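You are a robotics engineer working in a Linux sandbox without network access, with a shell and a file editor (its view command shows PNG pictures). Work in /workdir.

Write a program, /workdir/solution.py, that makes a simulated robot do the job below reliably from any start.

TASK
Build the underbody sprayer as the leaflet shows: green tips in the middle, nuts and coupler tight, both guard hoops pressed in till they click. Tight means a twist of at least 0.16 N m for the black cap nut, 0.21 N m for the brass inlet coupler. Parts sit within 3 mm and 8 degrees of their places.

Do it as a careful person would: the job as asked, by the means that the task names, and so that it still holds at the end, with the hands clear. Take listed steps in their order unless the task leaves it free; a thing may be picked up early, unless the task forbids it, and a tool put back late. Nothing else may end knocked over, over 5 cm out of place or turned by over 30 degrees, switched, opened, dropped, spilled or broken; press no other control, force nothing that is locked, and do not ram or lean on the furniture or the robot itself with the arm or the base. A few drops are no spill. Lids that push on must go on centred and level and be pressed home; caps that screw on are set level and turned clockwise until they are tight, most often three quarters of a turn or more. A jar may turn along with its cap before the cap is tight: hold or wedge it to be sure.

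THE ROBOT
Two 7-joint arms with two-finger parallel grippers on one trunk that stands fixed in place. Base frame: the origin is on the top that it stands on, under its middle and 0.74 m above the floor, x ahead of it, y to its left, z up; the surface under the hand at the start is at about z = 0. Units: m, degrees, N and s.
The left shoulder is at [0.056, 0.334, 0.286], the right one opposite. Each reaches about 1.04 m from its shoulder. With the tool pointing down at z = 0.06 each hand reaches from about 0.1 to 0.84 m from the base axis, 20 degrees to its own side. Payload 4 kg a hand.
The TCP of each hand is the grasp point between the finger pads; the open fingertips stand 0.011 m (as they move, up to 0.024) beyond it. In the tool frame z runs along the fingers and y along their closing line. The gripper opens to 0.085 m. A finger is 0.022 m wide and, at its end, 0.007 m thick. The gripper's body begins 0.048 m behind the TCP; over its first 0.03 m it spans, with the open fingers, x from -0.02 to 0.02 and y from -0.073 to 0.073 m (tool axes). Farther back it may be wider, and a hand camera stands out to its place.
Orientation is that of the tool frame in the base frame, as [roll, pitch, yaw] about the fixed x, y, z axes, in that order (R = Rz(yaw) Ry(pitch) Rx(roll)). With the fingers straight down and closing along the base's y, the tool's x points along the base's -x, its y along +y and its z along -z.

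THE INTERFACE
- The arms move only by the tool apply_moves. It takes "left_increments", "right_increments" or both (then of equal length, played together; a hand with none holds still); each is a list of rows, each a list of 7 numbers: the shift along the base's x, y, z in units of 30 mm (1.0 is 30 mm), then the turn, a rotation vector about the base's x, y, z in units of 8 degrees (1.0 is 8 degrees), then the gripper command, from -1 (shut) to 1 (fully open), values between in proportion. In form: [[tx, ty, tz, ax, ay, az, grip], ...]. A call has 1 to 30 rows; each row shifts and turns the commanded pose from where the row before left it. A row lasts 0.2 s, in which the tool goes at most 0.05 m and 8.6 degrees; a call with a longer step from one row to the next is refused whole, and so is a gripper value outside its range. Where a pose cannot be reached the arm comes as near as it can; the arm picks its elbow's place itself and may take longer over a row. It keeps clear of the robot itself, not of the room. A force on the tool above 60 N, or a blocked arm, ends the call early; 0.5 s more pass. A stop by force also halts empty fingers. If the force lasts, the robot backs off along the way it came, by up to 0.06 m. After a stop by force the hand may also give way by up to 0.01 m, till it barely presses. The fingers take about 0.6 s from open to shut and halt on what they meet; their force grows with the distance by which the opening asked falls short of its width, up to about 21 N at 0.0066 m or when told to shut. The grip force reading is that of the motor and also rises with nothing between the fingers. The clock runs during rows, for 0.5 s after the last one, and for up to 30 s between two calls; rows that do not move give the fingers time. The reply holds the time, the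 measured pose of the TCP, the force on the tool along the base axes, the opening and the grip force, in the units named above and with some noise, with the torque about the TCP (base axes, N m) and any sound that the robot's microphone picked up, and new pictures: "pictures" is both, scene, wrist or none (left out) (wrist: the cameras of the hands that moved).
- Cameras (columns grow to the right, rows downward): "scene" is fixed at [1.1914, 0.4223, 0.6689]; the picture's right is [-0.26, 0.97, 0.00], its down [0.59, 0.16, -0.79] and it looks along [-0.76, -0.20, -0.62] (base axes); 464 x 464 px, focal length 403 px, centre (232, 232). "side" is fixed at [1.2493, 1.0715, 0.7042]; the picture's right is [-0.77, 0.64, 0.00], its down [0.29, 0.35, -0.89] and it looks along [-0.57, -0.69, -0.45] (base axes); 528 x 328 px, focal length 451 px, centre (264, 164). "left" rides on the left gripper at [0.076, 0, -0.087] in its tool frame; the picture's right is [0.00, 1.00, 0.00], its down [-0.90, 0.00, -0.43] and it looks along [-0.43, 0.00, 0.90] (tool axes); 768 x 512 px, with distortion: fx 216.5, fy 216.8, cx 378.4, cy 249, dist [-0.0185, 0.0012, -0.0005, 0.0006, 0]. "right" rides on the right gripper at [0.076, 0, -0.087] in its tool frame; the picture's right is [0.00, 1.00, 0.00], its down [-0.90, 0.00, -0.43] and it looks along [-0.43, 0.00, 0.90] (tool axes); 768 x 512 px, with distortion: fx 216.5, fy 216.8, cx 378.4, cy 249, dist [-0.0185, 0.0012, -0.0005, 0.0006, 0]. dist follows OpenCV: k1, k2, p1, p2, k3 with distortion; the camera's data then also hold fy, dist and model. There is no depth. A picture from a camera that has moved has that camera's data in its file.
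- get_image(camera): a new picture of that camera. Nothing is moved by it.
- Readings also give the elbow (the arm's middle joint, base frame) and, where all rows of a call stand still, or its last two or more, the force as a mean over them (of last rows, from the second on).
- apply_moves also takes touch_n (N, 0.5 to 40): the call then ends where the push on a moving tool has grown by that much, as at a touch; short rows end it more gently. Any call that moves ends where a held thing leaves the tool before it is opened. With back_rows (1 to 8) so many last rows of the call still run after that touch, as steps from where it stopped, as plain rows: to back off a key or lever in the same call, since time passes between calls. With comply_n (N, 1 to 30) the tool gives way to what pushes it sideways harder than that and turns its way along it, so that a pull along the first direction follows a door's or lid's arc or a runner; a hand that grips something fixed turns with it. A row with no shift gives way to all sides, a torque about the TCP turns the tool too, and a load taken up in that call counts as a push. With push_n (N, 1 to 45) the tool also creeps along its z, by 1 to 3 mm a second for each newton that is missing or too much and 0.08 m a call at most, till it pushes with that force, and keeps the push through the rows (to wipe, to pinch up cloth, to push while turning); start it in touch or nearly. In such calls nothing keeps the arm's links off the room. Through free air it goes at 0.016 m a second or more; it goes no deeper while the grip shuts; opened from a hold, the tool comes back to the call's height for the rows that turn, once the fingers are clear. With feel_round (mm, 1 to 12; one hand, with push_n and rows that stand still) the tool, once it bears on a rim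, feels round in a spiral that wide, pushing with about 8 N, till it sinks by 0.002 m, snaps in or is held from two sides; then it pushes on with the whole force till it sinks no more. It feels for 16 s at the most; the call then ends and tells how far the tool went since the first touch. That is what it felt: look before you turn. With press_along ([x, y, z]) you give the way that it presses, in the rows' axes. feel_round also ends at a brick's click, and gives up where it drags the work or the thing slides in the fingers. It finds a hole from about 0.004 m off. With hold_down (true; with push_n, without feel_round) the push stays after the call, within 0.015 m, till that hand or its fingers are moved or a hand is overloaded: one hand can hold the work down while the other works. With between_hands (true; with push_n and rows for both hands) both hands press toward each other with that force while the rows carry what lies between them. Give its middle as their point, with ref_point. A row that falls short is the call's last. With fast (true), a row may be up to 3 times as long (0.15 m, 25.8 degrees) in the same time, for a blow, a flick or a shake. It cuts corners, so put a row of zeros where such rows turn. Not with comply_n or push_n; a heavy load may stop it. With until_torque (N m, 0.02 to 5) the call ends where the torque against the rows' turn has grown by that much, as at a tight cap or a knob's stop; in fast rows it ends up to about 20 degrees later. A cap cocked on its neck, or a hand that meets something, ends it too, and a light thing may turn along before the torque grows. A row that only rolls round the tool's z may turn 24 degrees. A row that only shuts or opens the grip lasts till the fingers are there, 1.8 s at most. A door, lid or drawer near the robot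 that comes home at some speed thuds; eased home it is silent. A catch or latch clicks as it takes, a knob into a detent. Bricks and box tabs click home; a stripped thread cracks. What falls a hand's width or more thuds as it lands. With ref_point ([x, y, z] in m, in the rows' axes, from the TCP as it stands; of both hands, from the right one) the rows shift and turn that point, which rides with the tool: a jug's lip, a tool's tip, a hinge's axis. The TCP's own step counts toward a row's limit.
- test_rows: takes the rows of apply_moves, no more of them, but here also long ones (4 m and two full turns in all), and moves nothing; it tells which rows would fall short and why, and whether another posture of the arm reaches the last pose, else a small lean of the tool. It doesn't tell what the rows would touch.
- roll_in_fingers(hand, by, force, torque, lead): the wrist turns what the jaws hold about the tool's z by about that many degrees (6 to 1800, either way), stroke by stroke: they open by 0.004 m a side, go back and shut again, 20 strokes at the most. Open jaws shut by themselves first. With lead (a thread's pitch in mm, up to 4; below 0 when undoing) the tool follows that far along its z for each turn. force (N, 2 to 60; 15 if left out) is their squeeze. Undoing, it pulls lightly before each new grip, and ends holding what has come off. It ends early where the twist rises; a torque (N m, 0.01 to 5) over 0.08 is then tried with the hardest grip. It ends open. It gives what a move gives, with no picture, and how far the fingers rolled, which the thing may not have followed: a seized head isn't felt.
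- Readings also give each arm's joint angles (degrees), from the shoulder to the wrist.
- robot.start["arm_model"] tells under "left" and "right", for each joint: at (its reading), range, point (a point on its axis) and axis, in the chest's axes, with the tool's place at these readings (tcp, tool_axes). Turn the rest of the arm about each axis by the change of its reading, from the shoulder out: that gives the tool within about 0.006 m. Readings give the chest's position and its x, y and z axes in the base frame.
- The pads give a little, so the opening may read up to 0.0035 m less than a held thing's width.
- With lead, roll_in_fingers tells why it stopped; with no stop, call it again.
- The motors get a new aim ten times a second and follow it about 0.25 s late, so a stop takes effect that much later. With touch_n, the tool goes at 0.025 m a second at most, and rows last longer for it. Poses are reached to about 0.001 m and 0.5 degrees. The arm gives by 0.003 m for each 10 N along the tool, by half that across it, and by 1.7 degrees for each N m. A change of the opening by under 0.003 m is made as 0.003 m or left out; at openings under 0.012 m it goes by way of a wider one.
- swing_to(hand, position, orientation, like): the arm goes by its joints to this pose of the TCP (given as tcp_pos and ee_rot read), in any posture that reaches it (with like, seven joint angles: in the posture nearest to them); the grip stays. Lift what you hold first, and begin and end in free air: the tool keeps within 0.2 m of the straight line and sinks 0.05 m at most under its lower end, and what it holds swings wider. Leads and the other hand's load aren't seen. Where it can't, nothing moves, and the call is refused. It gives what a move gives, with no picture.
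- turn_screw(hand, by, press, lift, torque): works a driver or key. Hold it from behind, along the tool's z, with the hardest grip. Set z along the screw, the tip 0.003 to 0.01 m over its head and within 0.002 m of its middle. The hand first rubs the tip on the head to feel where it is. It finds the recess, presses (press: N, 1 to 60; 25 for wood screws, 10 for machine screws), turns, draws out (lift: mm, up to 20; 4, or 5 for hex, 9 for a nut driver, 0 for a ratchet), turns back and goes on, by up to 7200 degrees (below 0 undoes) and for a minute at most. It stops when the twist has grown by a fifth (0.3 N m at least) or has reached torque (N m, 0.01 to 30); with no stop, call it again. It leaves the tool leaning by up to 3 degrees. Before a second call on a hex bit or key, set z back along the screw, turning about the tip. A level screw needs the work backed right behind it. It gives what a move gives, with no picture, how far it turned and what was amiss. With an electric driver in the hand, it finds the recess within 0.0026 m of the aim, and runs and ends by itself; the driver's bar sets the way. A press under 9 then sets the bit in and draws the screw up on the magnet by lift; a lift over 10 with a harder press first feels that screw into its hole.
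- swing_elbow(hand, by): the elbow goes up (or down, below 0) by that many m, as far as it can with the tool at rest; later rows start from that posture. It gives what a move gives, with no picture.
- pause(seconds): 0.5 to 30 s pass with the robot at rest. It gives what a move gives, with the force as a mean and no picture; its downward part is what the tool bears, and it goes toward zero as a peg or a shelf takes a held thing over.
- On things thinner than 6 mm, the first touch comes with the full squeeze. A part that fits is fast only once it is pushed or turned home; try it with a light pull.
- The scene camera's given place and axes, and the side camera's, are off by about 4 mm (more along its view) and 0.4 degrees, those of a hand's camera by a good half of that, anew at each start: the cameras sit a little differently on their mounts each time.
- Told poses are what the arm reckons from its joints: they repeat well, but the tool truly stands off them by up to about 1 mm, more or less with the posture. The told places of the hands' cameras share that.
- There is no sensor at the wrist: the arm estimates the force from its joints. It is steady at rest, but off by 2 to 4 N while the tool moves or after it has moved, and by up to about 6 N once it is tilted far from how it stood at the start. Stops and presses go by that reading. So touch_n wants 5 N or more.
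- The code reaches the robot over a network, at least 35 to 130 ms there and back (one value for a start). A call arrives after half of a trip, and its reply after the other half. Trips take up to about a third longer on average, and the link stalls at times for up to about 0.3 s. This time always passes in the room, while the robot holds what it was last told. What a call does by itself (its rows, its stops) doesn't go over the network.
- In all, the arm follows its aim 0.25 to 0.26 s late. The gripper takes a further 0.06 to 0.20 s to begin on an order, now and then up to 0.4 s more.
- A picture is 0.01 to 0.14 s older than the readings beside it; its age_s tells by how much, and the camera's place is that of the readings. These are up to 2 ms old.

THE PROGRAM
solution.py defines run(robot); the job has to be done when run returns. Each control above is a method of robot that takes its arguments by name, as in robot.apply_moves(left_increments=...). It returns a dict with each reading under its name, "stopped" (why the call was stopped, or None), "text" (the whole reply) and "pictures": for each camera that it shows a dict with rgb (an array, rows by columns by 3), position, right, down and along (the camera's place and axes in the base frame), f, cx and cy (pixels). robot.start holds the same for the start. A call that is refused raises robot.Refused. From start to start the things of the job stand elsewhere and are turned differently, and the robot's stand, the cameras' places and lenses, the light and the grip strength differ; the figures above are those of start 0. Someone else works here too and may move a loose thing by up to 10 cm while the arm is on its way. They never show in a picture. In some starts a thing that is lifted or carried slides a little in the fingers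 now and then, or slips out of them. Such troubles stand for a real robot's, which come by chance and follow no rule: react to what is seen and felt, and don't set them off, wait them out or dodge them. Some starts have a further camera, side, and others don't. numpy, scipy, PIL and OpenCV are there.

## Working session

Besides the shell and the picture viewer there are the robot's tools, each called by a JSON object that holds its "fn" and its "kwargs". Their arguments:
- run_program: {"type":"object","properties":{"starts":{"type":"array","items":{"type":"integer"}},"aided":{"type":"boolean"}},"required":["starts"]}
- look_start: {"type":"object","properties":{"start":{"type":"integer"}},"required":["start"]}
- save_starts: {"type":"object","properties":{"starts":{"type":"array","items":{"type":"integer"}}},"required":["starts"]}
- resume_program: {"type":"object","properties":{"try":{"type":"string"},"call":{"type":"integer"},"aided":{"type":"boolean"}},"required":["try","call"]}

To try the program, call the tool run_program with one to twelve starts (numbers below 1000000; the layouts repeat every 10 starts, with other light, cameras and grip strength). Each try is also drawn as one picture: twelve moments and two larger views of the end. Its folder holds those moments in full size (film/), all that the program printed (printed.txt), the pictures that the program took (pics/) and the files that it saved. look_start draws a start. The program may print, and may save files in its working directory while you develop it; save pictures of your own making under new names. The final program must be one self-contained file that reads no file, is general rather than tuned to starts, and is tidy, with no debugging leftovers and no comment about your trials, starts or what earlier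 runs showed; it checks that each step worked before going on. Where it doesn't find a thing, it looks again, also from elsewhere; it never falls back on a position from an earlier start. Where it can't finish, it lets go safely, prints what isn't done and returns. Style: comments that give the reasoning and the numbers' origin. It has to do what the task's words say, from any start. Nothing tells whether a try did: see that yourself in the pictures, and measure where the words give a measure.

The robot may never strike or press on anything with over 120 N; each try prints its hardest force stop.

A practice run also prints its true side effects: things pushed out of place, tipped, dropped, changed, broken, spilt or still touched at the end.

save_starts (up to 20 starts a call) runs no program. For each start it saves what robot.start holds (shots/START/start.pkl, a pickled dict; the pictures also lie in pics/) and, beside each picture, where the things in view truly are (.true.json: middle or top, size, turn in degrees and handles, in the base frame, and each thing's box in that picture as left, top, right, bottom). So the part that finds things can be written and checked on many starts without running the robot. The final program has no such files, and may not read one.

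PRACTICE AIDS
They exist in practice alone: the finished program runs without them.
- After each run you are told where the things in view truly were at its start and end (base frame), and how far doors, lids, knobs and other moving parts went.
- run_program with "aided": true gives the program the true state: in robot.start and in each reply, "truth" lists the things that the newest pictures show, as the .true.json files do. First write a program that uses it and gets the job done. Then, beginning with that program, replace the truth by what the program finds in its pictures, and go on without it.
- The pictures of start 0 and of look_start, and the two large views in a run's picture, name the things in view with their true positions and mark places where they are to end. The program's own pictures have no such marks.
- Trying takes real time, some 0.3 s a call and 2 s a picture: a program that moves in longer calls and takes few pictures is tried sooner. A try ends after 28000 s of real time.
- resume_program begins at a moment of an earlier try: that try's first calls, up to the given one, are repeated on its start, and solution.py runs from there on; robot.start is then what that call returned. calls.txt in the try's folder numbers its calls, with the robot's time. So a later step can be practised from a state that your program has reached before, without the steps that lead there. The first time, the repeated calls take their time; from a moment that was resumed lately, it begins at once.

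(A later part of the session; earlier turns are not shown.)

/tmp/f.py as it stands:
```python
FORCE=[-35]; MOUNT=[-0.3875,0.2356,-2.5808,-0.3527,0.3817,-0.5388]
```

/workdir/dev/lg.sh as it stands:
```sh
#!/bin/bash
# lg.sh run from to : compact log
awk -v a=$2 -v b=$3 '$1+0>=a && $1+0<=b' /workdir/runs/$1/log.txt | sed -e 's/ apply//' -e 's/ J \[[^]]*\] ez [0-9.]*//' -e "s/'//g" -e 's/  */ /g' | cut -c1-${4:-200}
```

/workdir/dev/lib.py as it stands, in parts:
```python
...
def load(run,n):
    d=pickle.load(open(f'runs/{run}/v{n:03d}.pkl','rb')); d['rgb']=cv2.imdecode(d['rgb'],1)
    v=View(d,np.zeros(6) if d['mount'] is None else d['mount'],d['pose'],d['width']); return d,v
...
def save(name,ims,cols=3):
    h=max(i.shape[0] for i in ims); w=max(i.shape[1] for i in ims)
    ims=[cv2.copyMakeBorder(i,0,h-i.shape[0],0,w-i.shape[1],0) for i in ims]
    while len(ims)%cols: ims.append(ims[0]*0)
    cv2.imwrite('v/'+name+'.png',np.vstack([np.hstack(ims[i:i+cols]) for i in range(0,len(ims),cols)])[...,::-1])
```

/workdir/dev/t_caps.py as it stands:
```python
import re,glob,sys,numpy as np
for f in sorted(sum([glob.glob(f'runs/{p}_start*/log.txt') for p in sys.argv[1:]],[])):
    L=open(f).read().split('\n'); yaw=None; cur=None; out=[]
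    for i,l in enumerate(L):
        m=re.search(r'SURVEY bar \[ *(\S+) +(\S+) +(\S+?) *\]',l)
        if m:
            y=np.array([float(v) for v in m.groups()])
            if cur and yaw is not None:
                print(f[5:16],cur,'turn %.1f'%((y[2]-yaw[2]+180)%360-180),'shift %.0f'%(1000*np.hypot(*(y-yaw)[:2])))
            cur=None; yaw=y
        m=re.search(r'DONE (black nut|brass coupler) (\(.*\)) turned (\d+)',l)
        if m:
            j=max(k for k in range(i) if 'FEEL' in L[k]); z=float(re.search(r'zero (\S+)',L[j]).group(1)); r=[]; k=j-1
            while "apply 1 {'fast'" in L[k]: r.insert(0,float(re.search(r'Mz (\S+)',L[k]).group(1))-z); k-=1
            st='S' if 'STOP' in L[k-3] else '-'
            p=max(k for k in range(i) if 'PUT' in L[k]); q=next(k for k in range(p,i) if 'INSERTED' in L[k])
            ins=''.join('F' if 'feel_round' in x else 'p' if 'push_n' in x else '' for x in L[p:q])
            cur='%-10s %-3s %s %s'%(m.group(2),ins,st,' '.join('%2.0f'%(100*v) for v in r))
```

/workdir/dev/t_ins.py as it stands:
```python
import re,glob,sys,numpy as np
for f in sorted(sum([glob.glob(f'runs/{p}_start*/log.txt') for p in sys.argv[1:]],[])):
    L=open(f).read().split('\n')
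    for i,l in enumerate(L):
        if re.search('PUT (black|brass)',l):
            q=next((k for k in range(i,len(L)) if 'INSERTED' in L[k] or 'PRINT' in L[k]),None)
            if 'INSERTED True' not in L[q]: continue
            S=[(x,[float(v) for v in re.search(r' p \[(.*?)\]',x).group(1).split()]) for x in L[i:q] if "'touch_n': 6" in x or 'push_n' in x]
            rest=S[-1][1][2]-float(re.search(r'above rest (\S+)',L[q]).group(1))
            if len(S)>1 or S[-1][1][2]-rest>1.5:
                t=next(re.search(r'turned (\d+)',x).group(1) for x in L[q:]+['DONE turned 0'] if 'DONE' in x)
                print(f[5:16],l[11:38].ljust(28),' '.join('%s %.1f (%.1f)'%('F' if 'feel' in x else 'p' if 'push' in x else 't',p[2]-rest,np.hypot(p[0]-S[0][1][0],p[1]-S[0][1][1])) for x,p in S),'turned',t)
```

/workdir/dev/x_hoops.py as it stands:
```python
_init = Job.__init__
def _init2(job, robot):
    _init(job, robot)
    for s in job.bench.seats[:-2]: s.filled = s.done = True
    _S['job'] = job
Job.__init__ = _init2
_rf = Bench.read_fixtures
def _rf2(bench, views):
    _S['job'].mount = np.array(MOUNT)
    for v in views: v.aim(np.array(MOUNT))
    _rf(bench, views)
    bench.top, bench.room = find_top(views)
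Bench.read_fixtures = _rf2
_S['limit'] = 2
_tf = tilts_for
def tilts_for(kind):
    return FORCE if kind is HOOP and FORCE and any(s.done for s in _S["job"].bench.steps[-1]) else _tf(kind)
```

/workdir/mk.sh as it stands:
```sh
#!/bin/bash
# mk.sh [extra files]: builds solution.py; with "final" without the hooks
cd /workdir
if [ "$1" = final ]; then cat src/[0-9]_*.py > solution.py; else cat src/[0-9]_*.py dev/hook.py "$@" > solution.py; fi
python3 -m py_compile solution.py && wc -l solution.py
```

```bash
cd /workdir; cat > /tmp/a.py <<'E'
exec(open('dev/lib.py').read())
ims=[load('026_start77',n)[0]['rgb'] for n in (96,97,98,99,100,105)]
save('a',ims,2)
E
python3 /tmp/a.py; cat src/4_parts*
```

```text
# ---------------------------------------------------------------- the loose parts

class Kind:
    """A sort of part. Its shape is a list of cone pieces: end, end, radius, radius, is it steel.

    The part's own z runs from its base to its top as it sits on the bar, and `middle` is the
    height of the middle of its coloured pieces. `rests` are the tilts at which it can lie still.
    """

    def __init__(self, family, colour, pieces, middle, rests):
        self.family, self.colour, self.rests, self.middle = family, colour, rests, middle * MM
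        self.name = f'{colour} {family}'
        self.ends = np.array([[a, b] for a, b, *_ in pieces]) * MM
        self.radii = np.array([piece[2:4] for piece in pieces]) * MM
        self.steel = [piece[4] for piece in pieces]
        self.rims = np.array([np.vstack([end + radius * circle(unit(ends[1] - ends[0]))
                                         for end, radius in zip(ends, radii)])
                              for ends, radii in zip(self.ends, self.radii)])
        self.size = np.linalg.norm(self.rims - self.middle * UP, axis=-1).max()


def turned(*steps):
    return [(s0 * UP, s1 * UP, r0, r1, steel) for s0, s1, r0, r1, steel in steps]


def hoop_pieces():
    """A rod of 10 mm, bent twice; the legs stand 90 mm apart along the hoop's y."""
    bend = [(0, 27 + 18 * np.cos(a), 75 + 18 * np.sin(a)) for a in np.radians([0, 30, 60, 90])]
    half = np.array([(0, 45, 0)] + bend)
    path = np.vstack([half, half[::-1] * [1, -1, 1]])
    return [(a, b, 5, 5, False) for a, b in zip(path, path[1:])]


STRAINER = turned((0, 24, 6.75, 6.75, True), (24, 31, 9.3, 9.3, False))
TIP = turned((0, 6, 3.25, 3.25, False), (6, 8.5, 9.3, 9.3, False),
             (8.5, 20, 6.25, 6.25, False), (20, 22, 6.25, 4.5, False), (22, 22.2, 2.6, 2.6, True))
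RED, BLUE = (Kind('strainer', colour, STRAINER, 27.5, (0, 83, 180)) for colour in ('red', 'blue'))
GREEN, YELLOW = (Kind('tip', colour, TIP, 11, (0, 42, 105, 180)) for colour in ('green', 'yellow'))
NUT = Kind('nut', 'black', turned((0, 25, 16, 16, False)), 12.5, (0, 90))
COUPLER = Kind('coupler', 'brass', turned((0, 25, 16, 16, False), (25, 38, 7, 7, True),
                                          (38, 52, 5.5, 5.5, True)), 12.5, (0, 90, 109))
HOOP = Kind('hoop', 'orange', hoop_pieces(), 70, (0,))
HOOP_PATTERN = [('orange', 97, 1, [(0, y) for y in (-26, -13, 0, 13, 26)]),
                ('orange', 75, 1, [(0, -45), (0, 45)]), ('orange', 45, 1, [(0, -45), (0, 45)])]


@dataclass(eq=False)
class Part:
    """A part in the room; its top leans by `tilt` toward `yaw`."""
    kind: Kind
    middle: np.ndarray
    yaw: float = 0.0
    tilt: float = 0.0
    score: float = 0.0

    @property
    def frame(self):
        ahead = heading(self.yaw)
        cos, sin = np.cos(np.radians(self.tilt)), np.sin(np.radians(self.tilt))
        return np.array([cos * ahead - sin * UP, np.cross(UP, ahead), sin * ahead + cos * UP])

    @property
    def upright(self):
        return self.tilt == 0

    def carry(self, points):
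        return (points - self.kind.middle * UP) @ self.frame + self.middle

    def at(self, height):
        return self.carry(height * UP)

    def resting(self, floor):
        lowest = self.carry(self.kind.rims)[..., 2].min()
        return replace(self, middle=self.middle + (floor - lowest) * UP)

    def rods(self):
        ends = self.carry(self.kind.ends).reshape(-1, 6)
        return np.c_[ends, self.kind.radii.max(1)]


class Patch:
    """What a view shows round a point, laid on the level through that point."""
    FINE = 4   # outlines are drawn this much finer than the cells, to place them between pixels

    def __init__(self, view, kind, centre, top):
        self.eye, self.centre = view.eye, centre
        self.cell = max(0.0008, kind.size / 55)
        self.count = int((1.25 * kind.size + 0.012) / self.cell) * 2 + 1
        steps = (np.arange(self.count) - self.count // 2) * self.cell
        points = centre + np.stack([*np.meshgrid(steps, steps), np.zeros((self.count,) * 2)], -1)
        pixels = view.project(points)
        self.known = view.sample(view.free, pixels)
        if kind is NUT:   # the floor beyond the table's edge is as dark as a nut
            behind = self.eye + (points - self.eye) * self.eye[2] / (self.eye[2] - centre[2])
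            self.known *= read_map(top, behind) > 0.99
        colour = view.sample(view.mask(kind.colour), pixels)

        # Steel has no colour of its own; it only differs from what it lies on.
        looks = np.stack([view.sample(layer, pixels) for layer in (view.u, view.v, view.light)], -1)
        ground = np.median(looks[self.known >= np.median(self.known)], 0)
        steel = ramp(np.linalg.norm((looks - ground) * [1.5, 1.5, 1], axis=-1), 0.12, 0.3)
        steel *= ramp(np.hypot(looks[..., 0], looks[..., 1]), 0.4, 0.25) * (1 - colour)
        self.seen = np.dstack([colour, steel])

    def draw(self, part):
        rays = part.carry(part.kind.rims) - self.eye
        flat = self.eye + rays * (self.centre[2] - self.eye[2]) / np.minimum(rays[..., 2:], -MM)
        cells = (flat - self.centre)[..., :2] / self.cell + self.count / 2
        corners = np.clip((cells * self.FINE - 0.5) * 16, -1e6, 1e6).round().astype(np.int32)
        canvas = np.zeros((self.count * self.FINE,) * 2 + (2,), np.uint8)
        for i in np.argsort(-np.linalg.norm(rays.mean(1), axis=1)):
            paint = (0, 255) if part.kind.steel[i] else (255, 0)
            cv2.fillConvexPoly(canvas, cv2.convexHull(corners[i]), paint, shift=4)
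        return cv2.resize(canvas, (self.count,) * 2, interpolation=cv2.INTER_AREA) / 255

    def drawn_to_colour(self, part):
        """The part, shifted so that its colour lies in the mean where that colour is seen."""
        drawn = self.draw(part)[..., 0] + 1e-9
        seen = self.seen[..., 0] * self.round(drawn, 0.008) + 1e-9
        shift = np.subtract(center_of_mass(seen), center_of_mass(drawn * self.known + 1e-9))
        return replace(part, middle=part.middle + np.r_[shift[::-1], 0] * self.cell)

    def round(self, drawn, margin):
        return self.known * cv2.dilate(drawn, np.ones((2 * round(margin / self.cell) + 1,) * 2))

    def misfit(self, part):
        return ((self.draw(part) - self.seen) * self.known[..., None] * [1, 0.6]).ravel()

    def overlap(self, part):
        """The areas of 'both' and 'either' for drawn and seen colour, up to 4 mm round the part."""
        drawn, seen = self.draw(part)[..., 0], self.seen[..., 0]
        near = self.round(drawn, 0.004)
        return (np.minimum(drawn, seen) * near).sum(), (np.maximum(drawn, seen) * near).sum()


def agreement(part, patches):
    both, either = np.sum([patch.overlap(part) for patch in patches], 0)
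    return both / (either + 10)


def fit_part(part, patches, floor, propped=False):
    """Moves a part till its outline fits best; returns the remaining misfit and the part.

    For a part that is propped on a ring or a rim, tilt and height are free as well.
    """
    def shifted(by):
        x, y, yaw, tilt, lift = np.pad(by, (0, 5 - len(by)))
        moved = replace(part, middle=part.middle + [x * MM, y * MM, 0],
                        yaw=part.yaw + yaw * turn, tilt=part.tilt + tilt * turn)
        return moved.resting(floor + lift * MM)

    def misfit(by):
        return np.concatenate([patch.misfit(shifted(by)) for patch in patches] + [stiff * by])

    turn = np.degrees(MM / part.kind.size)   # a step moves the outline by about a millimetre
    free = 5 if propped else 3 if 0 < part.tilt < 180 or part.kind is HOOP else 2
    stiff = np.array([0, 0, 0, 0.7, 1.5])[:free]
    by, errors = np.zeros(free), misfit(np.zeros(free))
    for probe in 2, 2, 1, 1, 0.5, 0.5, 0.3:
        slopes = np.array([misfit(by + probe * way) - misfit(by - probe * way)
                           for way in np.eye(free)]) / (2 * probe)
        step = -np.linalg.solve(slopes @ slopes.T + 0.1 * np.eye(free), slopes @ errors)
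        # Where outlines barely overlap the step comes out short, so longer ones are tried too.
        tries = [(by + length * step, misfit(by + length * step)) for length in (0.5, 1, 2, 4)]
        by, errors = min(tries + [(by, errors)], key=lambda pair: pair[1] @ pair[1])
    found = shifted(by)
    found.score = agreement(found, patches)
    return errors @ errors, found


def centred(part, view):
    """Shadows blur a standing nut's colour, so it is placed by the edges of its top."""
    if part.kind is NUT and part.upright:
        top = part.at(0.025)
        edges = np.vstack([ring_edge(0, 0, top[2] / MM, radius) for radius in (7, 16)])
        part.middle[:2] = fit_edges([view], edges, np.r_[top[:2], 0], reaches=(3, 2, 1.5))[0][:2]
    return part


def best_views(views, point, count):
    """The nearest views that have the point well in the picture."""
    clear = [view for view in views if view.shows(point)]
    return sorted(clear, key=lambda view: np.linalg.norm(view.eye - point))[:count]


def identify(seen, views, top, floor, may_lean):
    """Tries all the ways in which a part could rest so as to show its colour where it was seen."""
    kind, point = seen.kind, seen.middle
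    patches = [Patch(view, kind, point, top) for view in views]
    ray = point - views[0].eye
    fits = []
    for tilt in kind.rests:
        guesses = []
        for yaw in seen.yaw + np.arange(0, 360, 30 if 0 < tilt < 180 else 360):
            guess = Part(kind, point, yaw, tilt).resting(floor)
            guess.middle = point + ray * (guess.middle[2] - point[2]) / ray[2]
            guess = patches[0].drawn_to_colour(guess)
            guesses.append((sum((patch.misfit(guess) ** 2).sum() for patch in patches), guess))
        for _, guess in sorted(guesses, key=lambda pair: pair[0])[:2]:
            # The more ways there are to fit by chance, the better a fit has to be.
            misfit, part = fit_part(guess, patches, floor)
            fits.append((misfit * (1.1 if tilt else 1), part))
            if 0 < tilt < 180 and may_lean:
                misfit, part = fit_part(part, patches, floor, propped=True)
                if abs(part.tilt - tilt) < 28 and part.tilt > 20:
                    fits.append((1.35 * misfit, part))
    return min(fits, key=lambda pair: pair[0])[1]


def sightings(kind, views, top):
    """Guesses for parts where the views agree on their colour, the clearest first."""
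    if kind is HOOP:
        maps = [(*matches(views, HOOP_PATTERN, range(0, 180, 4)), 0.074)]
    else:
        blur = 2.5 if kind in (NUT, COUPLER) else 1.2
        maps = [(cv2.GaussianBlur(level_map(views, kind.colour, z), (0, 0), blur), 0 * top, z)
                for z in ((0.03, 0.01) if kind.family == 'strainer' else (0.016,))]
    # The trunk is as black as a nut, and hides the table behind it.
    ahead = (cv2.erode(top, np.ones((5, 5))) > 0) & (MAP[..., 0] > -0.08)
    ahead &= np.hypot(np.maximum(MAP[..., 0], 0), MAP[..., 1]) > 0.08
    found = []
    for level, yaws, z in maps:
        level = level + 1e-4 * (MAP[..., 0] + MAP[..., 1] / 7).astype(np.float32)   # breaks ties
        peaks = (level == cv2.dilate(level, np.ones((7, 7)))) & (level > 0.35) & ahead
        found += [Part(kind, np.r_[xy, z], float(yaw), 0, value)
                  for xy, yaw, value in zip(MAP[peaks], yaws[peaks], level[peaks])]
    return sorted(found, key=lambda part: -part.score)


def gap(points, rods):
    """For each point its distance to the nearest rod (rows of end, end and radius)."""
    starts, spans = rods[:, :3], rods[:, 3:6] - rods[:, :3]
    lengths = np.linalg.norm(spans, axis=1)
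    ways = spans / lengths[:, None]
    along = points @ ways.T - (starts * ways).sum(1)
    square = (points ** 2).sum(1)[:, None] - 2 * points @ starts.T + (starts ** 2).sum(1)
    beside = np.sqrt(np.maximum(square - along ** 2, 0)) - rods[:, 6]
    beyond = np.maximum(-along, along - lengths)
    return np.where((beside > 0) & (beyond > 0), np.hypot(beside, beyond),
                    np.maximum(beside, beyond)).min(1)
```

View /workdir/v/a.png

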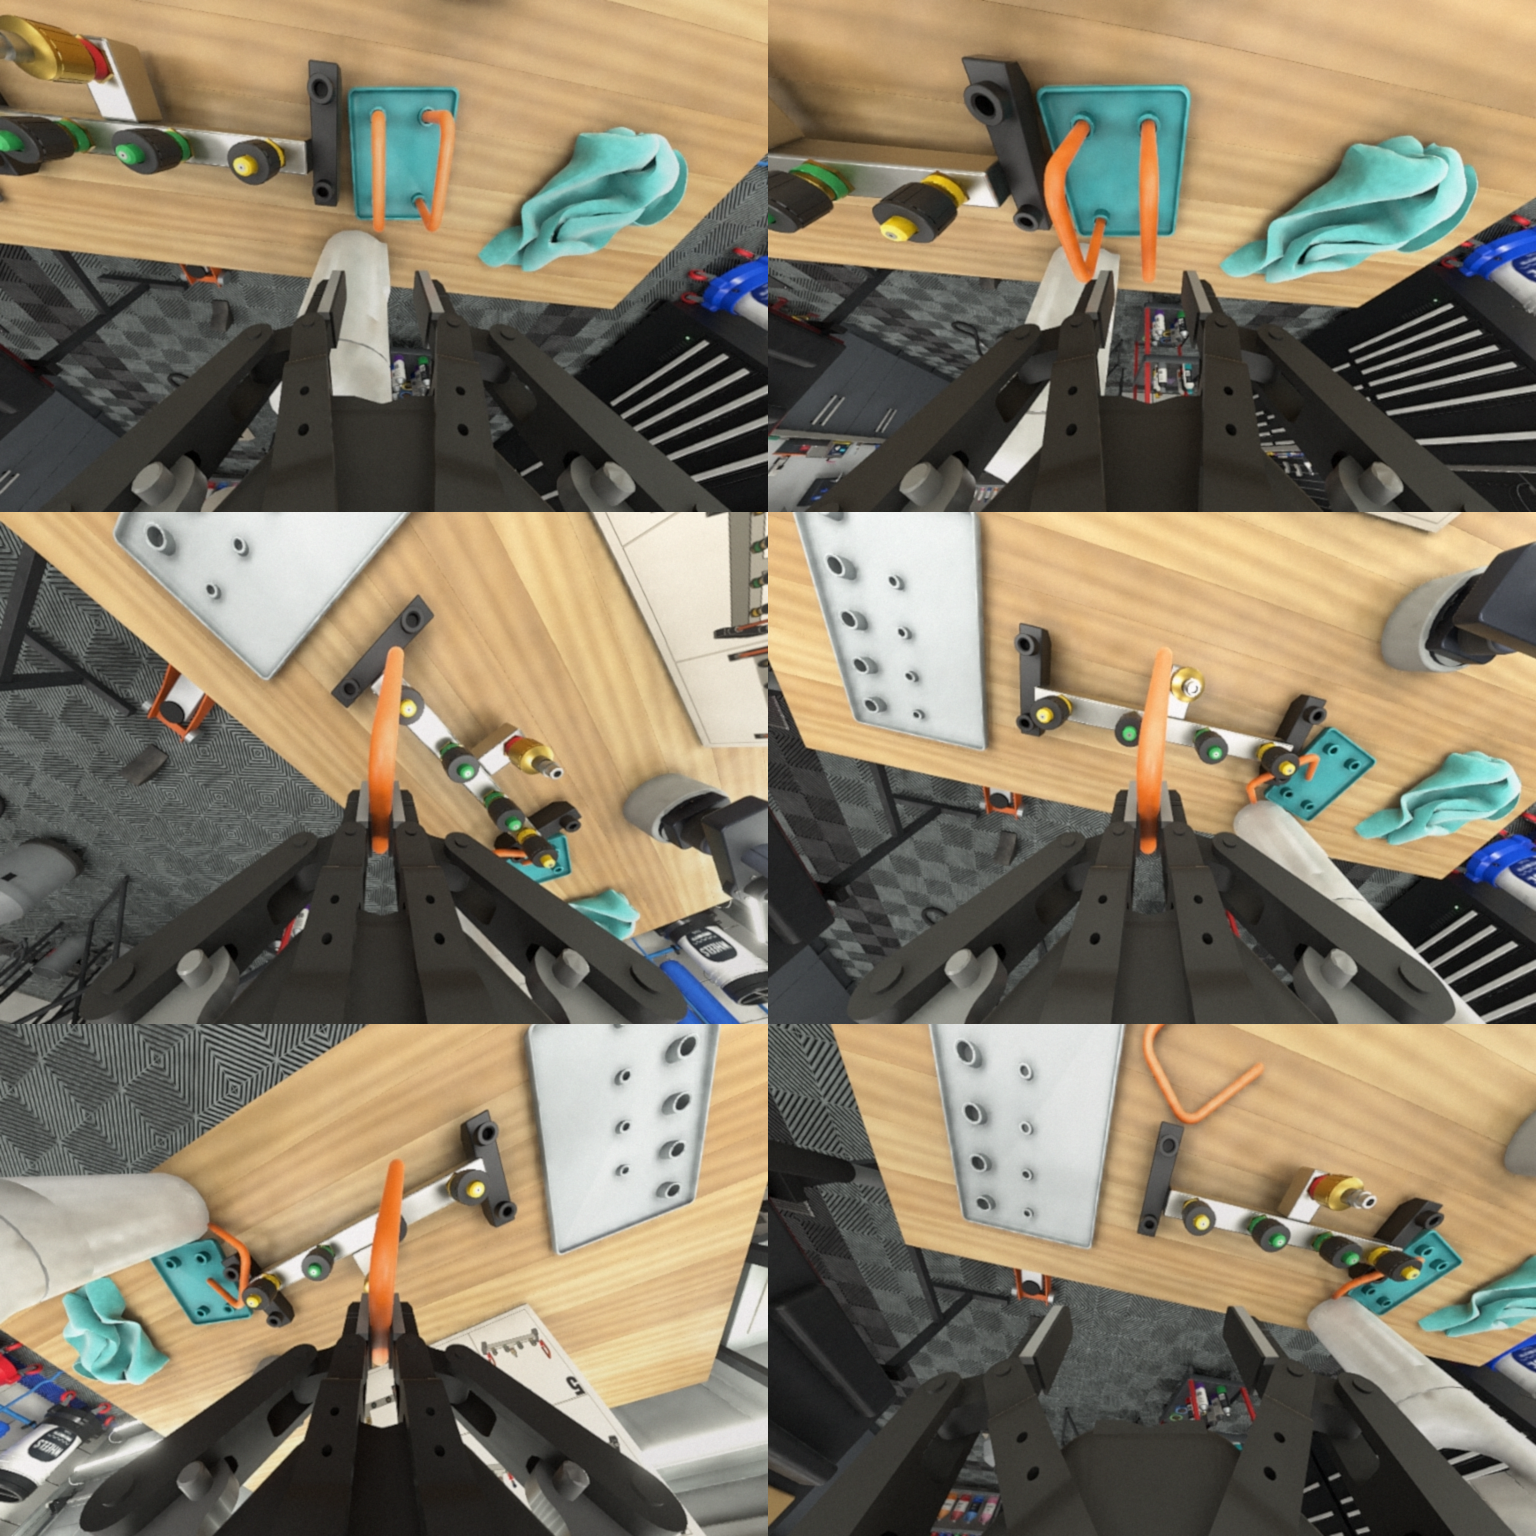

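```bash
cd /workdir; grep -h "PRINT" runs/0{18,23,26}*/log.txt | sed 's/^ *[0-9.]* //' | sort | uniq -c | sort -rn; grep -l slipped runs/*/printed.txt; for r in runs/023* runs/026*; do echo $r; grep "TAKE orange" $r/log.txt | cut -c1-150; done; cat src/1_arm*
```

```text
     20 PRINT The sprayer is built.
     10 PRINT Trying again: no orange hoop is found within reach.
      9 PRINT Trying again: the black nut would not go in.
      4 PRINT Trying again: the blue strainer is not where it was.
      3 PRINT Trying again: the black nut is not where it was.
      1 PRINT Trying again: the seat for the blue strainer is not clearly seen.
      1 PRINT Trying again: the orange hoop would not go in.
      1 PRINT Trying again: the orange hoop is not seen in its seat.
      1 PRINT Trying again: the fingers met something beside the brass coupler.
      1 PRINT Trying again: the brass coupler would not go in.
      1 PRINT Trying again: the brass coupler is not where it was.
      1 PRINT Trying again: the black nut is not seen in its seat.
      1 PRINT Trying again: a move ended early (stopped in row 8 (left hand): the held thing left the tool; the commanded pose is now the measured one).
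      1 PRINT Trying again: a move ended early (stopped in row 5 (left hand): the held thing left the tool; the commanded pose is now the measured one).
runs/023_start60
1035.6 TAKE orange hoop [86.7 172.1 74.0] yaw 5 tilt 0 score 0.83 pose [86.6 172.9 94.1 -85.0 -14.0 0.0] open 20.0 cost 0.9 for (-178, 0)
1087.2 TAKE orange hoop [136.8 176.8 74.0] yaw 5 tilt 0 score 0.78 pose [136.7 177.5 94.1 -84.9 -14.0 0.0] open 20.0 cost 1.0 for (178, 0)
runs/023_start61
1117.9 TAKE orange hoop [88.1 154.6 74.0] yaw 171 tilt 0 score 0.85 pose [88.2 155.3 94.1 -99.2 -14.0 0.0] open 20.0 cost 0.9 for (-178, 0)
1172.5 TAKE orange hoop [137.8 146.3 74.0] yaw 170 tilt 0 score 0.84 pose [137.9 146.6 94.0 -99.6 -7.0 0.0] open 20.0 cost 0.6 for (178, 0)
runs/023_start62
1106.5 TAKE orange hoop [90.2 165.2 74.0] yaw 177 tilt 0 score 0.84 pose [90.2 165.9 94.1 -93.3 -14.0 0.0] open 20.0 cost 0.9 for (178, 0)
1158.7 TAKE orange hoop [140.6 162.4 74.0] yaw 177 tilt 0 score 0.81 pose [140.7 163.1 94.1 -93.5 -14.0 0.0] open 20.0 cost 1.0 for (-178, 0)
runs/023_start63
1031.8 TAKE orange hoop [94.8 162.4 74.0] yaw 13 tilt 0 score 0.78 pose [94.6 163.1 94.1 -77.4 -14.0 0.0] open 20.0 cost 0.9 for (-178, 0)
1083.2 TAKE orange hoop [143.8 173.3 74.0] yaw 12 tilt 0 score 0.72 pose [143.6 174.0 94.1 -77.7 -14.0 0.0] open 20.0 cost 0.9 for (178, 0)
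runs/023_start64
1065.8 TAKE orange hoop [103.5 167.8 74.0] yaw 173 tilt 0 score 0.72 pose [103.6 168.5 94.1 -96.9 -14.0 0.0] open 20.0 cost 1.0 for (178, 0)
1116.6 TAKE orange hoop [153.3 161.4 74.0] yaw 173 tilt 0 score 0.69 pose [153.4 162.1 94.1 -97.1 -14.0 0.0] open 20.0 cost 1.0 for (-178, 0)
runs/023_start65
1042.6 TAKE orange hoop [88.2 181.3 74.0] yaw 174 tilt 0 score 0.81 pose [88.3 182.4 94.2 -95.8 -21.0 0.0] open 20.0 cost 1.4 for (178, 0)
1097.2 TAKE orange hoop [138.3 176.2 74.0] yaw 174 tilt 0 score 0.81 pose [138.4 177.3 94.2 -95.9 -21.0 0.0] open 20.0 cost 1.5 for (-178, 0)
runs/023_start66
1071.4 TAKE orange hoop [103.6 150.9 74.0] yaw 10 tilt 0 score 0.72 pose [103.5 151.6 94.1 -80.2 -14.0 0.0] open 20.0 cost 0.9 for (-178, 0)
1127.0 TAKE orange hoop [153.6 159.7 74.0] yaw 9 tilt 0 score 0.73 pose [153.5 160.1 94.0 -80.6 -7.0 0.0] open 20.0 cost 0.5 for (178, 0)
runs/023_start67
runs/023_start68
1133.8 TAKE orange hoop [86.3 143.8 74.0] yaw 170 tilt 0 score 0.83 pose [86.4 144.5 94.1 -100.0 -14.0 0.0] open 20.0 cost 0.9 for (178, 0)
1192.5 TAKE orange hoop [135.8 134.8 74.0] yaw 170 tilt 0 score 0.81 pose [136.0 136.2 94.4 -100.3 -28.0 0.0] open 20.0 cost 1.9 for (-178, 0)
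runs/023_start69
1062.4 TAKE orange hoop [101.6 190.4 74.0] yaw 175 tilt 0 score 0.82 pose [101.7 191.4 94.2 -95.5 -21.0 0.0] open 20.0 cost 1.4 for (-178, 0)
1114.1 TAKE orange hoop [151.8 185.6 74.0] yaw 175 tilt 0 score 0.75 pose [151.9 186.7 94.2 -95.2 -21.0 0.0] open 20.0 cost 1.5 for (178, 0)
runs/026_start70
1051.3 TAKE orange hoop [87.6 172.1 74.0] yaw 5 tilt 0 score 0.83 pose [87.5 172.8 94.1 -84.5 -14.0 0.0] open 20.0 cost 0.9 for (-178, 0)
1102.7 TAKE orange hoop [137.8 177.0 74.0] yaw 5 tilt 0 score 0.82 pose [137.7 177.7 94.1 -84.7 -14.0 0.0] open 20.0 cost 1.0 for (178, 0)
runs/026_start77
1091.6 TAKE orange hoop [-6.6 183.5 74.0] yaw 8 tilt 0 score 0.77 pose [-6.8 184.6 94.2 -81.7 -21.0 0.0] open 20.0 cost 19.8 for (-178, 0)


# ---------------------------------------------------------------- the arm
# A pose is (x, y, z, yaw, tilt, roll) of the TCP; see rot().

SHOULDER = np.array([0.062, 0.335, 0.286])     # this and the links' lengths: from the arm's model
UPPER_ARM, FOREARM, HAND = 0.421, 0.314, 0.3095
NEAREST, FARTHEST = 0.26, 0.715                # shoulder to wrist, short of the elbow's stops
CAMERA = np.array([0.076, 0.0, -0.087])
OPEN = 0.085


def make_pose(position, axes):
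    roll, pitch, yaw = Rotation.from_matrix(axes).as_euler('xyz', degrees=True)
    return np.r_[position, yaw, -pitch, wrap(roll - 180)]


def raised(pose, by):
    return pose + np.r_[by * UP, 0, 0, 0]


def bearing(point):
    return azimuth(point[:3] - SHOULDER)


def wrist_and_elbow(pose):
    """The two joints' places, with the elbow as high as it goes."""
    wrist = pose[:3] - HAND * rot(*pose[3:])[:, 2]
    span, way = np.linalg.norm(wrist - SHOULDER), unit(wrist - SHOULDER)
    along = (UPPER_ARM ** 2 - FOREARM ** 2 + span ** 2) / (2 * span)
    out = np.sqrt(max(UPPER_ARM ** 2 - along ** 2, 0))
    return wrist, SHOULDER + along * way + out * unit(UP - way * way[2])


def reachable(pose):
    """Keeps some 10 degrees from the stops of the wrist's bend, and 50 from those of its roll."""
    wrist, elbow = wrist_and_elbow(pose)
    bend = np.degrees(np.arccos(np.clip(unit(wrist - elbow) @ rot(*pose[3:])[:, 2], -1, 1)))
    return (NEAREST <= np.linalg.norm(wrist - SHOULDER) <= FARTHEST and 12 < bend < 108
            and apart(wrist, SHOULDER) > 0.11
            and abs(pose[3] - bearing(wrist)) <= 122 and abs(pose[3]) < 172)


def within_reach(pose):
    """The pose, drawn in if it is too far and raised if it is too near the shoulder."""
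    pose = pose.copy()
    span = wrist_and_elbow(pose)[0] - SHOULDER
    level = np.hypot(span[0], span[1])
    if np.linalg.norm(span) > FARTHEST + 0.01:
        pose[:2] -= span[:2] * (1 - np.sqrt((FARTHEST + 0.01) ** 2 - span[2] ** 2) / level)
    elif np.linalg.norm(span) < NEAREST:
        pose[2] += np.sqrt(NEAREST ** 2 - level ** 2) - span[2]
    return pose


def finger_reach(opening):
    """How far the fingertips stand beyond the TCP; they swing on links of 57 mm."""
    return 0.024 - 0.057 * (1 - np.sqrt(1 - ((opening / 2 - 0.005) / 0.057) ** 2))


@lru_cache
def hand_balls(opening, width):
    """The hand as balls (x, y, z, radius) in the tool's frame, while it shuts down to `width`."""
    half, tip = opening / 2 / MM, finger_reach(width) / MM
    balls = [(x, side * y, tip - back, 0) for side in (-1, 1) for back in (0, 6, 14, 24)
             for y in np.linspace(width / 2 / MM, half + 7 + back / 6, 4)
             for x in (-11, -5.5, 0, 5.5, 11)]
    balls += [(0, side * (half + y), z, radius) for side in (-1, 1)
              for y, z, radius in ((6, -10, 12), (12, -26, 15), (14, -44, 17), (10, -66, 22))]
    balls += [(0, y, -72, 26) for y in (-20, 0, 20)]
    balls += [(0, 0, z, 46) for z in range(-110, -320, -40)]
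    balls += [(76, y, -97, 27) for y in (-8, 8)] + [(62, y, -165, 30) for y in (-25, 25)]
    return np.array(balls) * MM


class Arm:
    """The left arm."""

    def __init__(self, robot):
        self.robot, self.reply, self.opening = robot, robot.start, OPEN
        self.aim = self.pose   # rows add to the commanded pose, so that is kept track of
        self.clicked = False

    @property
    def pose(self):
        roll, pitch, yaw = self.reply['left_ee_rot']
        return np.r_[self.reply['left_tcp_pos'], yaw, -pitch, wrap(roll - 180)]

    @property
    def width(self):
        return self.reply['left_grip_width']

    @property
    def twist(self):
        return self.reply['left_moment'][2]

    @property
    def wound_up(self):
        """Turns of the hand creep into shoulder and forearm, until one of them meets its stop."""
        joints = np.abs(self.reply['left_joint angles'])
        return joints[0] > 110 or joints[2] > 40 or joints[4] > 60

    def get_ready(self):
        """Lifts both hands over the leaflet, parks the right one and takes a roomy posture."""
        rows = {f'{hand}_increments': [[0, 0, (0.4 - self.reply[f'{hand}_tcp_pos'][2]) / 0.18,
                                        0, 0, 0, 1]] * 6 for hand in ('left', 'right')}
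        self.robot.apply_moves(**rows)
        self.robot.swing_to(hand='right', position=[0.32, -0.234, 0.396],
                            orientation=[180, 0, 155], like=[20, -5, 0, 95, 0, 90, 135])
        self.unwind()

    def unwind(self):
        """Elbow up, camera outward, and every joint far from its stops."""
        self.reply = self.robot.swing_to(hand='left', position=[0.35, 0.22, 0.33],
                                         orientation=[180, 0, 0], like=[20, 2, 0, 102, 0, 76, -20])
        self.aim = self.pose

    def follow(self, poses, **options):
        """Goes through the poses, one to a row; returns why that was stopped, or None."""
        rows = []
        for a, b in zip([self.aim, *poses], poses):
            turn = Rotation.from_matrix(rot(*b[3:]) @ rot(*a[3:]).T).as_rotvec(degrees=True)
            rows.append(np.r_[(b - a)[:3] / 0.03, turn / 8, 2 * self.opening / OPEN - 1].tolist())
        for first in range(0, len(rows), 30):
            self.reply = self.robot.apply_moves(left_increments=rows[first:first + 30], **options)
            self.clicked |= any(line.startswith('heard') and ('snap' in line or 'click' in line)
                                for line in self.reply['text'].splitlines())
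            if self.reply['stopped']:
                break
        self.aim = self.pose if self.reply['stopped'] or 'push_n' in options else poses[-1]
        return self.reply['stopped']

    def move(self, *goals, step=0.045, rest=0, **options):
        """Goes straight from pose to pose, with a still row at each corner."""
        poses = []
        for start, goal in zip((self.aim, *goals), goals):
            count = max(np.linalg.norm((goal - start)[:3]) / step,
                        np.linalg.norm((goal - start)[3:]) / 7.5)
            poses += [*np.linspace(start, goal, int(count) + 2)[1:], goal]
        return self.follow(poses[:-1] + [goals[-1]] * rest, **options)

    def go(self, *goals, **options):
        """A move through free air, which has to arrive."""
        stopped = self.move(*goals, **options)
        error = self.pose - goals[-1]
        if stopped or np.linalg.norm(error[:3]) > 0.008 or np.linalg.norm(error[3:]) > 4:
            self.aim = self.pose
            raise Trouble(f'a move ended early ({stopped or "out of reach"})')
        self.aim = self.aim + error / 3   # evens out what a stop left unknown, but not the scatter

    def grip(self, opening):
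        self.opening = opening
        return self.follow([self.aim])

    def take_hold(self, kind, width):
        self.grip(0)
        if not -0.0035 < self.width - width < 0.003:   # the pads give a little
            raise Trouble(f'the fingers missed the {kind.name}')

    def picture(self):
        return self.robot.get_image(camera='left')['pictures']['left']
```

```bash
cd /workdir; for r in runs/018* runs/023* runs/026*; do echo $r $(grep "INHAND" $r/log.txt | awk '{ if ($6*$6>4 || $7*$7>4) printf "%s:%s(%s,%s,%s) ", $1,$4,$6,$7,$10}'); done
```

```text
runs/018_start50 902.5:coupler(-2.7,0.2,0.86) 1079.4:hoop(9.9,1.4,0.77) 1129.0:hoop(11.1,1.7,0.79)
runs/018_start51 1106.9:hoop(5.2,0.4,0.78) 1156.6:hoop(9.5,1.2,0.77)
runs/018_start52 938.2:coupler(-2.3,0.6,0.86) 1067.3:hoop(9.0,-0.7,0.77) 1116.3:hoop(8.6,-0.0,0.77)
runs/018_start53 201.9:tip(2.2,-0.1,0.83) 1070.5:hoop(9.5,1.9,0.75) 1119.6:hoop(10.6,1.8,0.73)
runs/018_start54 915.4:coupler(-2.1,0.1,0.83) 1055.0:hoop(11.0,-0.2,0.80) 1105.6:hoop(11.4,-0.2,0.82)
runs/018_start55 1128.4:hoop(10.0,-0.9,0.77) 1180.4:hoop(13.3,-0.3,0.79)
runs/018_start56 1294.3:hoop(6.0,0.2,0.81) 1343.7:hoop(9.9,0.0,0.78)
runs/018_start57 883.5:coupler(-2.1,0.6,0.86) 1032.5:hoop(9.2,0.5,0.79) 1082.2:hoop(12.6,0.8,0.74)
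runs/018_start58 1224.9:hoop(6.1,-0.7,0.82) 1280.0:hoop(11.6,0.3,0.75)
runs/018_start59 891.2:coupler(-2.6,0.5,0.84) 1024.0:hoop(11.1,1.6,0.78) 1073.5:hoop(12.3,1.2,0.79)
runs/023_start60 912.5:coupler(-2.6,-0.0,0.88) 1052.3:hoop(7.7,0.5,0.78) 1102.0:hoop(6.9,1.1,0.77)
runs/023_start61 999.5:coupler(-2.3,0.7,0.84) 1135.2:hoop(8.6,-0.2,0.76) 1188.0:hoop(6.0,-0.4,0.77)
runs/023_start62 961.4:coupler(-3.0,0.1,0.86) 1123.5:hoop(8.6,-1.0,0.74) 1174.6:hoop(9.1,-1.0,0.79)
runs/023_start63 920.3:coupler(-2.3,-0.5,0.83) 1048.5:hoop(8.3,-0.7,0.72) 1097.8:hoop(9.5,-1.5,0.72)
runs/023_start64 1132.6:hoop(6.8,0.3,0.79)
runs/023_start65 1060.3:hoop(11.6,-0.0,0.74) 1118.2:hoop(12.2,-0.4,0.78)
runs/023_start66 1088.6:hoop(9.6,-0.9,0.83) 1141.4:hoop(6.0,0.1,0.77)
runs/023_start67 643.3:nut(-3.3,-0.2,0.98) 648.1:nut(-3.9,-0.2,0.96) 650.8:nut(-3.4,0.5,0.94) 976.6:nut(-2.9,-0.3,0.97) 979.4:nut(-2.9,0.5,0.88) 1135.9:nut(-2.4,-0.1,0.98) 1143.4:nut(-2.1,0.3,0.91) 1300.7:nut(-2.2,-0.0,0.97) 1644.6:nut(-2.3,0.9,0.87) 1865.0:nut(-2.5,-0.2,0.92) 1869.7:nut(-2.4,0.1,0.96) 1872.5:nut(-2.4,0.1,0.90)
runs/023_start68 1152.5:hoop(6.4,-0.2,0.79) 1212.2:hoop(15.2,-0.9,0.75)
runs/023_start69 1079.5:hoop(11.2,0.4,0.84) 1129.7:hoop(11.3,0.4,0.84)
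runs/026_start70 1068.2:hoop(7.7,-0.4,0.76) 1118.6:hoop(8.3,-0.6,0.76)
runs/026_start77 959.4:coupler(-2.1,1.8,0.84) 1111.0:hoop(12.7,1.9,0.68) 1146.1:hoop(1.6,2.3,0.64) 1151.0:hoop(13.8,2.3,0.69) 1153.9:hoop(13.8,1.9,0.70)
```

```bash
cd /workdir; grep "PRINT Try" runs/0{18,23,26}*/log.txt | grep -v "no orange\|would not go" | cut -c6-150; ls runs | tail -50 | tr '\n' ' '; cat dev/mkh.sh; cat /tmp/e7.py | head -60
```

```text
018_start55/log.txt: 865.2 PRINT Trying again: the brass coupler is not where it was.
018_start56/log.txt:1120.4 PRINT Trying again: a move ended early (stopped in row 8 (left hand): the held thing left the tool; the commanded pose
018_start57/log.txt: 409.6 PRINT Trying again: the black nut is not where it was.
018_start57/log.txt:1094.5 PRINT Trying again: the orange hoop is not seen in its seat.
018_start58/log.txt: 106.6 PRINT Trying again: the blue strainer is not where it was.
018_start58/log.txt: 182.2 PRINT Trying again: the seat for the blue strainer is not clearly seen.
023_start60/log.txt:  52.5 PRINT Trying again: the blue strainer is not where it was.
023_start61/log.txt: 923.7 PRINT Trying again: the fingers met something beside the brass coupler.
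023_start62/log.txt: 576.7 PRINT Trying again: the black nut is not where it was.
023_start64/log.txt:  53.1 PRINT Trying again: the blue strainer is not where it was.
023_start67/log.txt: 495.9 PRINT Trying again: the black nut is not seen in its seat.
023_start67/log.txt:1715.7 PRINT Trying again: a move ended early (stopped in row 5 (left hand): the held thing left the tool; the commanded pose
023_start69/log.txt: 293.9 PRINT Trying again: the black nut is not where it was.
026_start77/log.txt:  52.4 PRINT Trying again: the blue strainer is not where it was.
009_start0 009_start6 010_start0 010_start6 011_start0 012_start0 013_start31 013_start33 013_start37 013_start39 014_start39 015_start40 015_start41 015_start42 015_start43 015_start44 015_start45 015_start46 015_start47 015_start48 015_start49 017_start50 018_start50 018_start51 018_start52 018_start53 018_start54 018_start55 018_start56 018_start57 018_start58 018_start59 019_start58 020_start58 021_start58 022_start50 023_start60 023_start61 023_start62 023_start63 023_start64 023_start65 023_start66 023_start67 023_start68 023_start69 024_start66 025_start66 026_start70 026_start77 #!/bin/bash
# mkh.sh RUN "[tilts]"
cd /workdir
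M=$(grep -m1 SURVEY runs/$1/log.txt | sed -E 's/.*mount \[ *(.*)\]/\1/; s/ +$//; s/ +/,/g')
echo "FORCE=$2; MOUNT=[$M]" > /tmp/f.py; cat /tmp/f.py; ./mk.sh dev/x_hoops.py /tmp/f.py
def run(robot):
    r = _Robot(robot); arm = Arm(r); arm.opening = 0
    def bar(tag):
        t = [t for t in robot.get_image(camera='scene')['truth'] if t['name'] == 'spray bar'] 
        _print(tag, _mm(arm.pose), 'Mz', arm.twist, 'F', arm.reply['left_ft_force'], t and (t[0]['centre'], t[0]['yaw'], t[0]['tilt']), arm.reply['stopped'] and 'STOP')
    bar('start')
    p = arm.aim
    arm.follow([p - [0, 0, 0, s, 0, 0] for s in np.linspace(0, 150.3, 9)[1:]], fast=True, until_torque=.3); bar('stroke')
    arm.grip(.041); bar('open')
    p = np.array([.4588, .0816, .0999, 47.9, 0, 0])
    arm.follow(list(np.linspace(arm.aim, p, 6)[1:]), fast=True); bar('back')
    arm.grip(0); bar('shut')
    for k in range(12):
        p = p - [0, 0, 0, 2.5, 0, 0]; arm.follow([p], fast=True)
        if k % 2: bar('feel')
    arm.follow([p - [0, 0, 0, s, 0, 0] for s in np.linspace(0, 35, 6)[1:]]); bar('last')
```

```bash
cd /workdir; python3 dev/t_caps.py 026; python3 dev/t_ins.py 026 | tail -20; dev/lg.sh 026_start77 0 1100 200 | grep "best 1[0-9][0-9]\|best 2\|DONE black\|DONE brass"
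```

```text
026_start70 (-132, -12)     S 35 27 12  5 35 40 58 73 turn 0.3 shift 1
026_start70 (-46, -12)     S -3 26 65 57 turn 0.2 shift 2
026_start70 (46, -12)      S  7 14 15 18 19 20 51 53 57 turn 0.1 shift 3
026_start70 (132, -12)     S 40 48 50 turn -0.3 shift 1
026_start70 (0, 46)        -  9  0 15 20 10 -2 -3 26 31 46 46 49 turn -0.2 shift 1
026_start77 (-132, -12) pF  S 29 37 33 46 58 turn -1.5 shift 4
026_start77 (-46, -12) pF  S 18 12 -7 17 35 46 55 turn -0.7 shift 4
026_start77 (46, -12)  pF  - 66 62 51 turn 0.3 shift 3
026_start77 (132, -12)     S  9  5  9 25 29 26 36 37 24 11 29 57 turn 0.5 shift 4
026_start77 (0, 46)    p   S 51 63 57 turn -0.7 shift 3
026_start77 black nut (-132, -12)        t 4.5 (0.0) p 3.8 (0.4) F 0.0 (1.8) turned 1177
026_start77 black nut (-46, -12)         t 4.8 (0.0) p 4.8 (0.3) F 0.0 (5.4) turned 1182
026_start77 black nut (46, -12)          t 4.9 (0.0) p 3.4 (1.1) F 0.8 (9.6) turned 1087
026_start77 brass coupler (0, 46)        t 5.8 (0.0) p 0.6 (0.2) turned 1123
 26.4 best 260 [ 0.2946 0.1882 -173.7603] [-0.3665 2.9046 1.1126 5.9235 1.425 0.2674] share 0.70
 36.4 best 270 [0.6187 0.1704 0.1321] [] share 0.41
 65.3 best 260 [ 0.2944 0.188 -173.7513] [] share 0.67
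 71.9 best 270 [0.6189 0.1708 0.281 ] [] share 0.42
 464.6 DONE black nut (-132, -12) turned 1177
 476.3 best 160 [ 0.2907 0.1865 -175.2139] [] share 0.56
 624.0 DONE black nut (-46, -12) turned 1182
 640.2 best 160 [ 0.2869 0.1862 -175.8763] [] share 0.54
 696.4 best 160 [ 0.2815 0.1904 -178.0102] [] share 0.55
 771.1 DONE black nut (46, -12) turned 1087
 782.4 best 160 [ 0.2807 0.188 -177.6789] [] share 0.55
 904.5 DONE black nut (132, -12) turned 1222
 919.0 best 160 [ 0.2777 0.1859 -177.1894] [] share 0.60
1065.2 DONE brass coupler (0, 46) turned 1123
1083.4 best 160 [ 0.2777 0.1834 -177.8894] [] share 0.54
```

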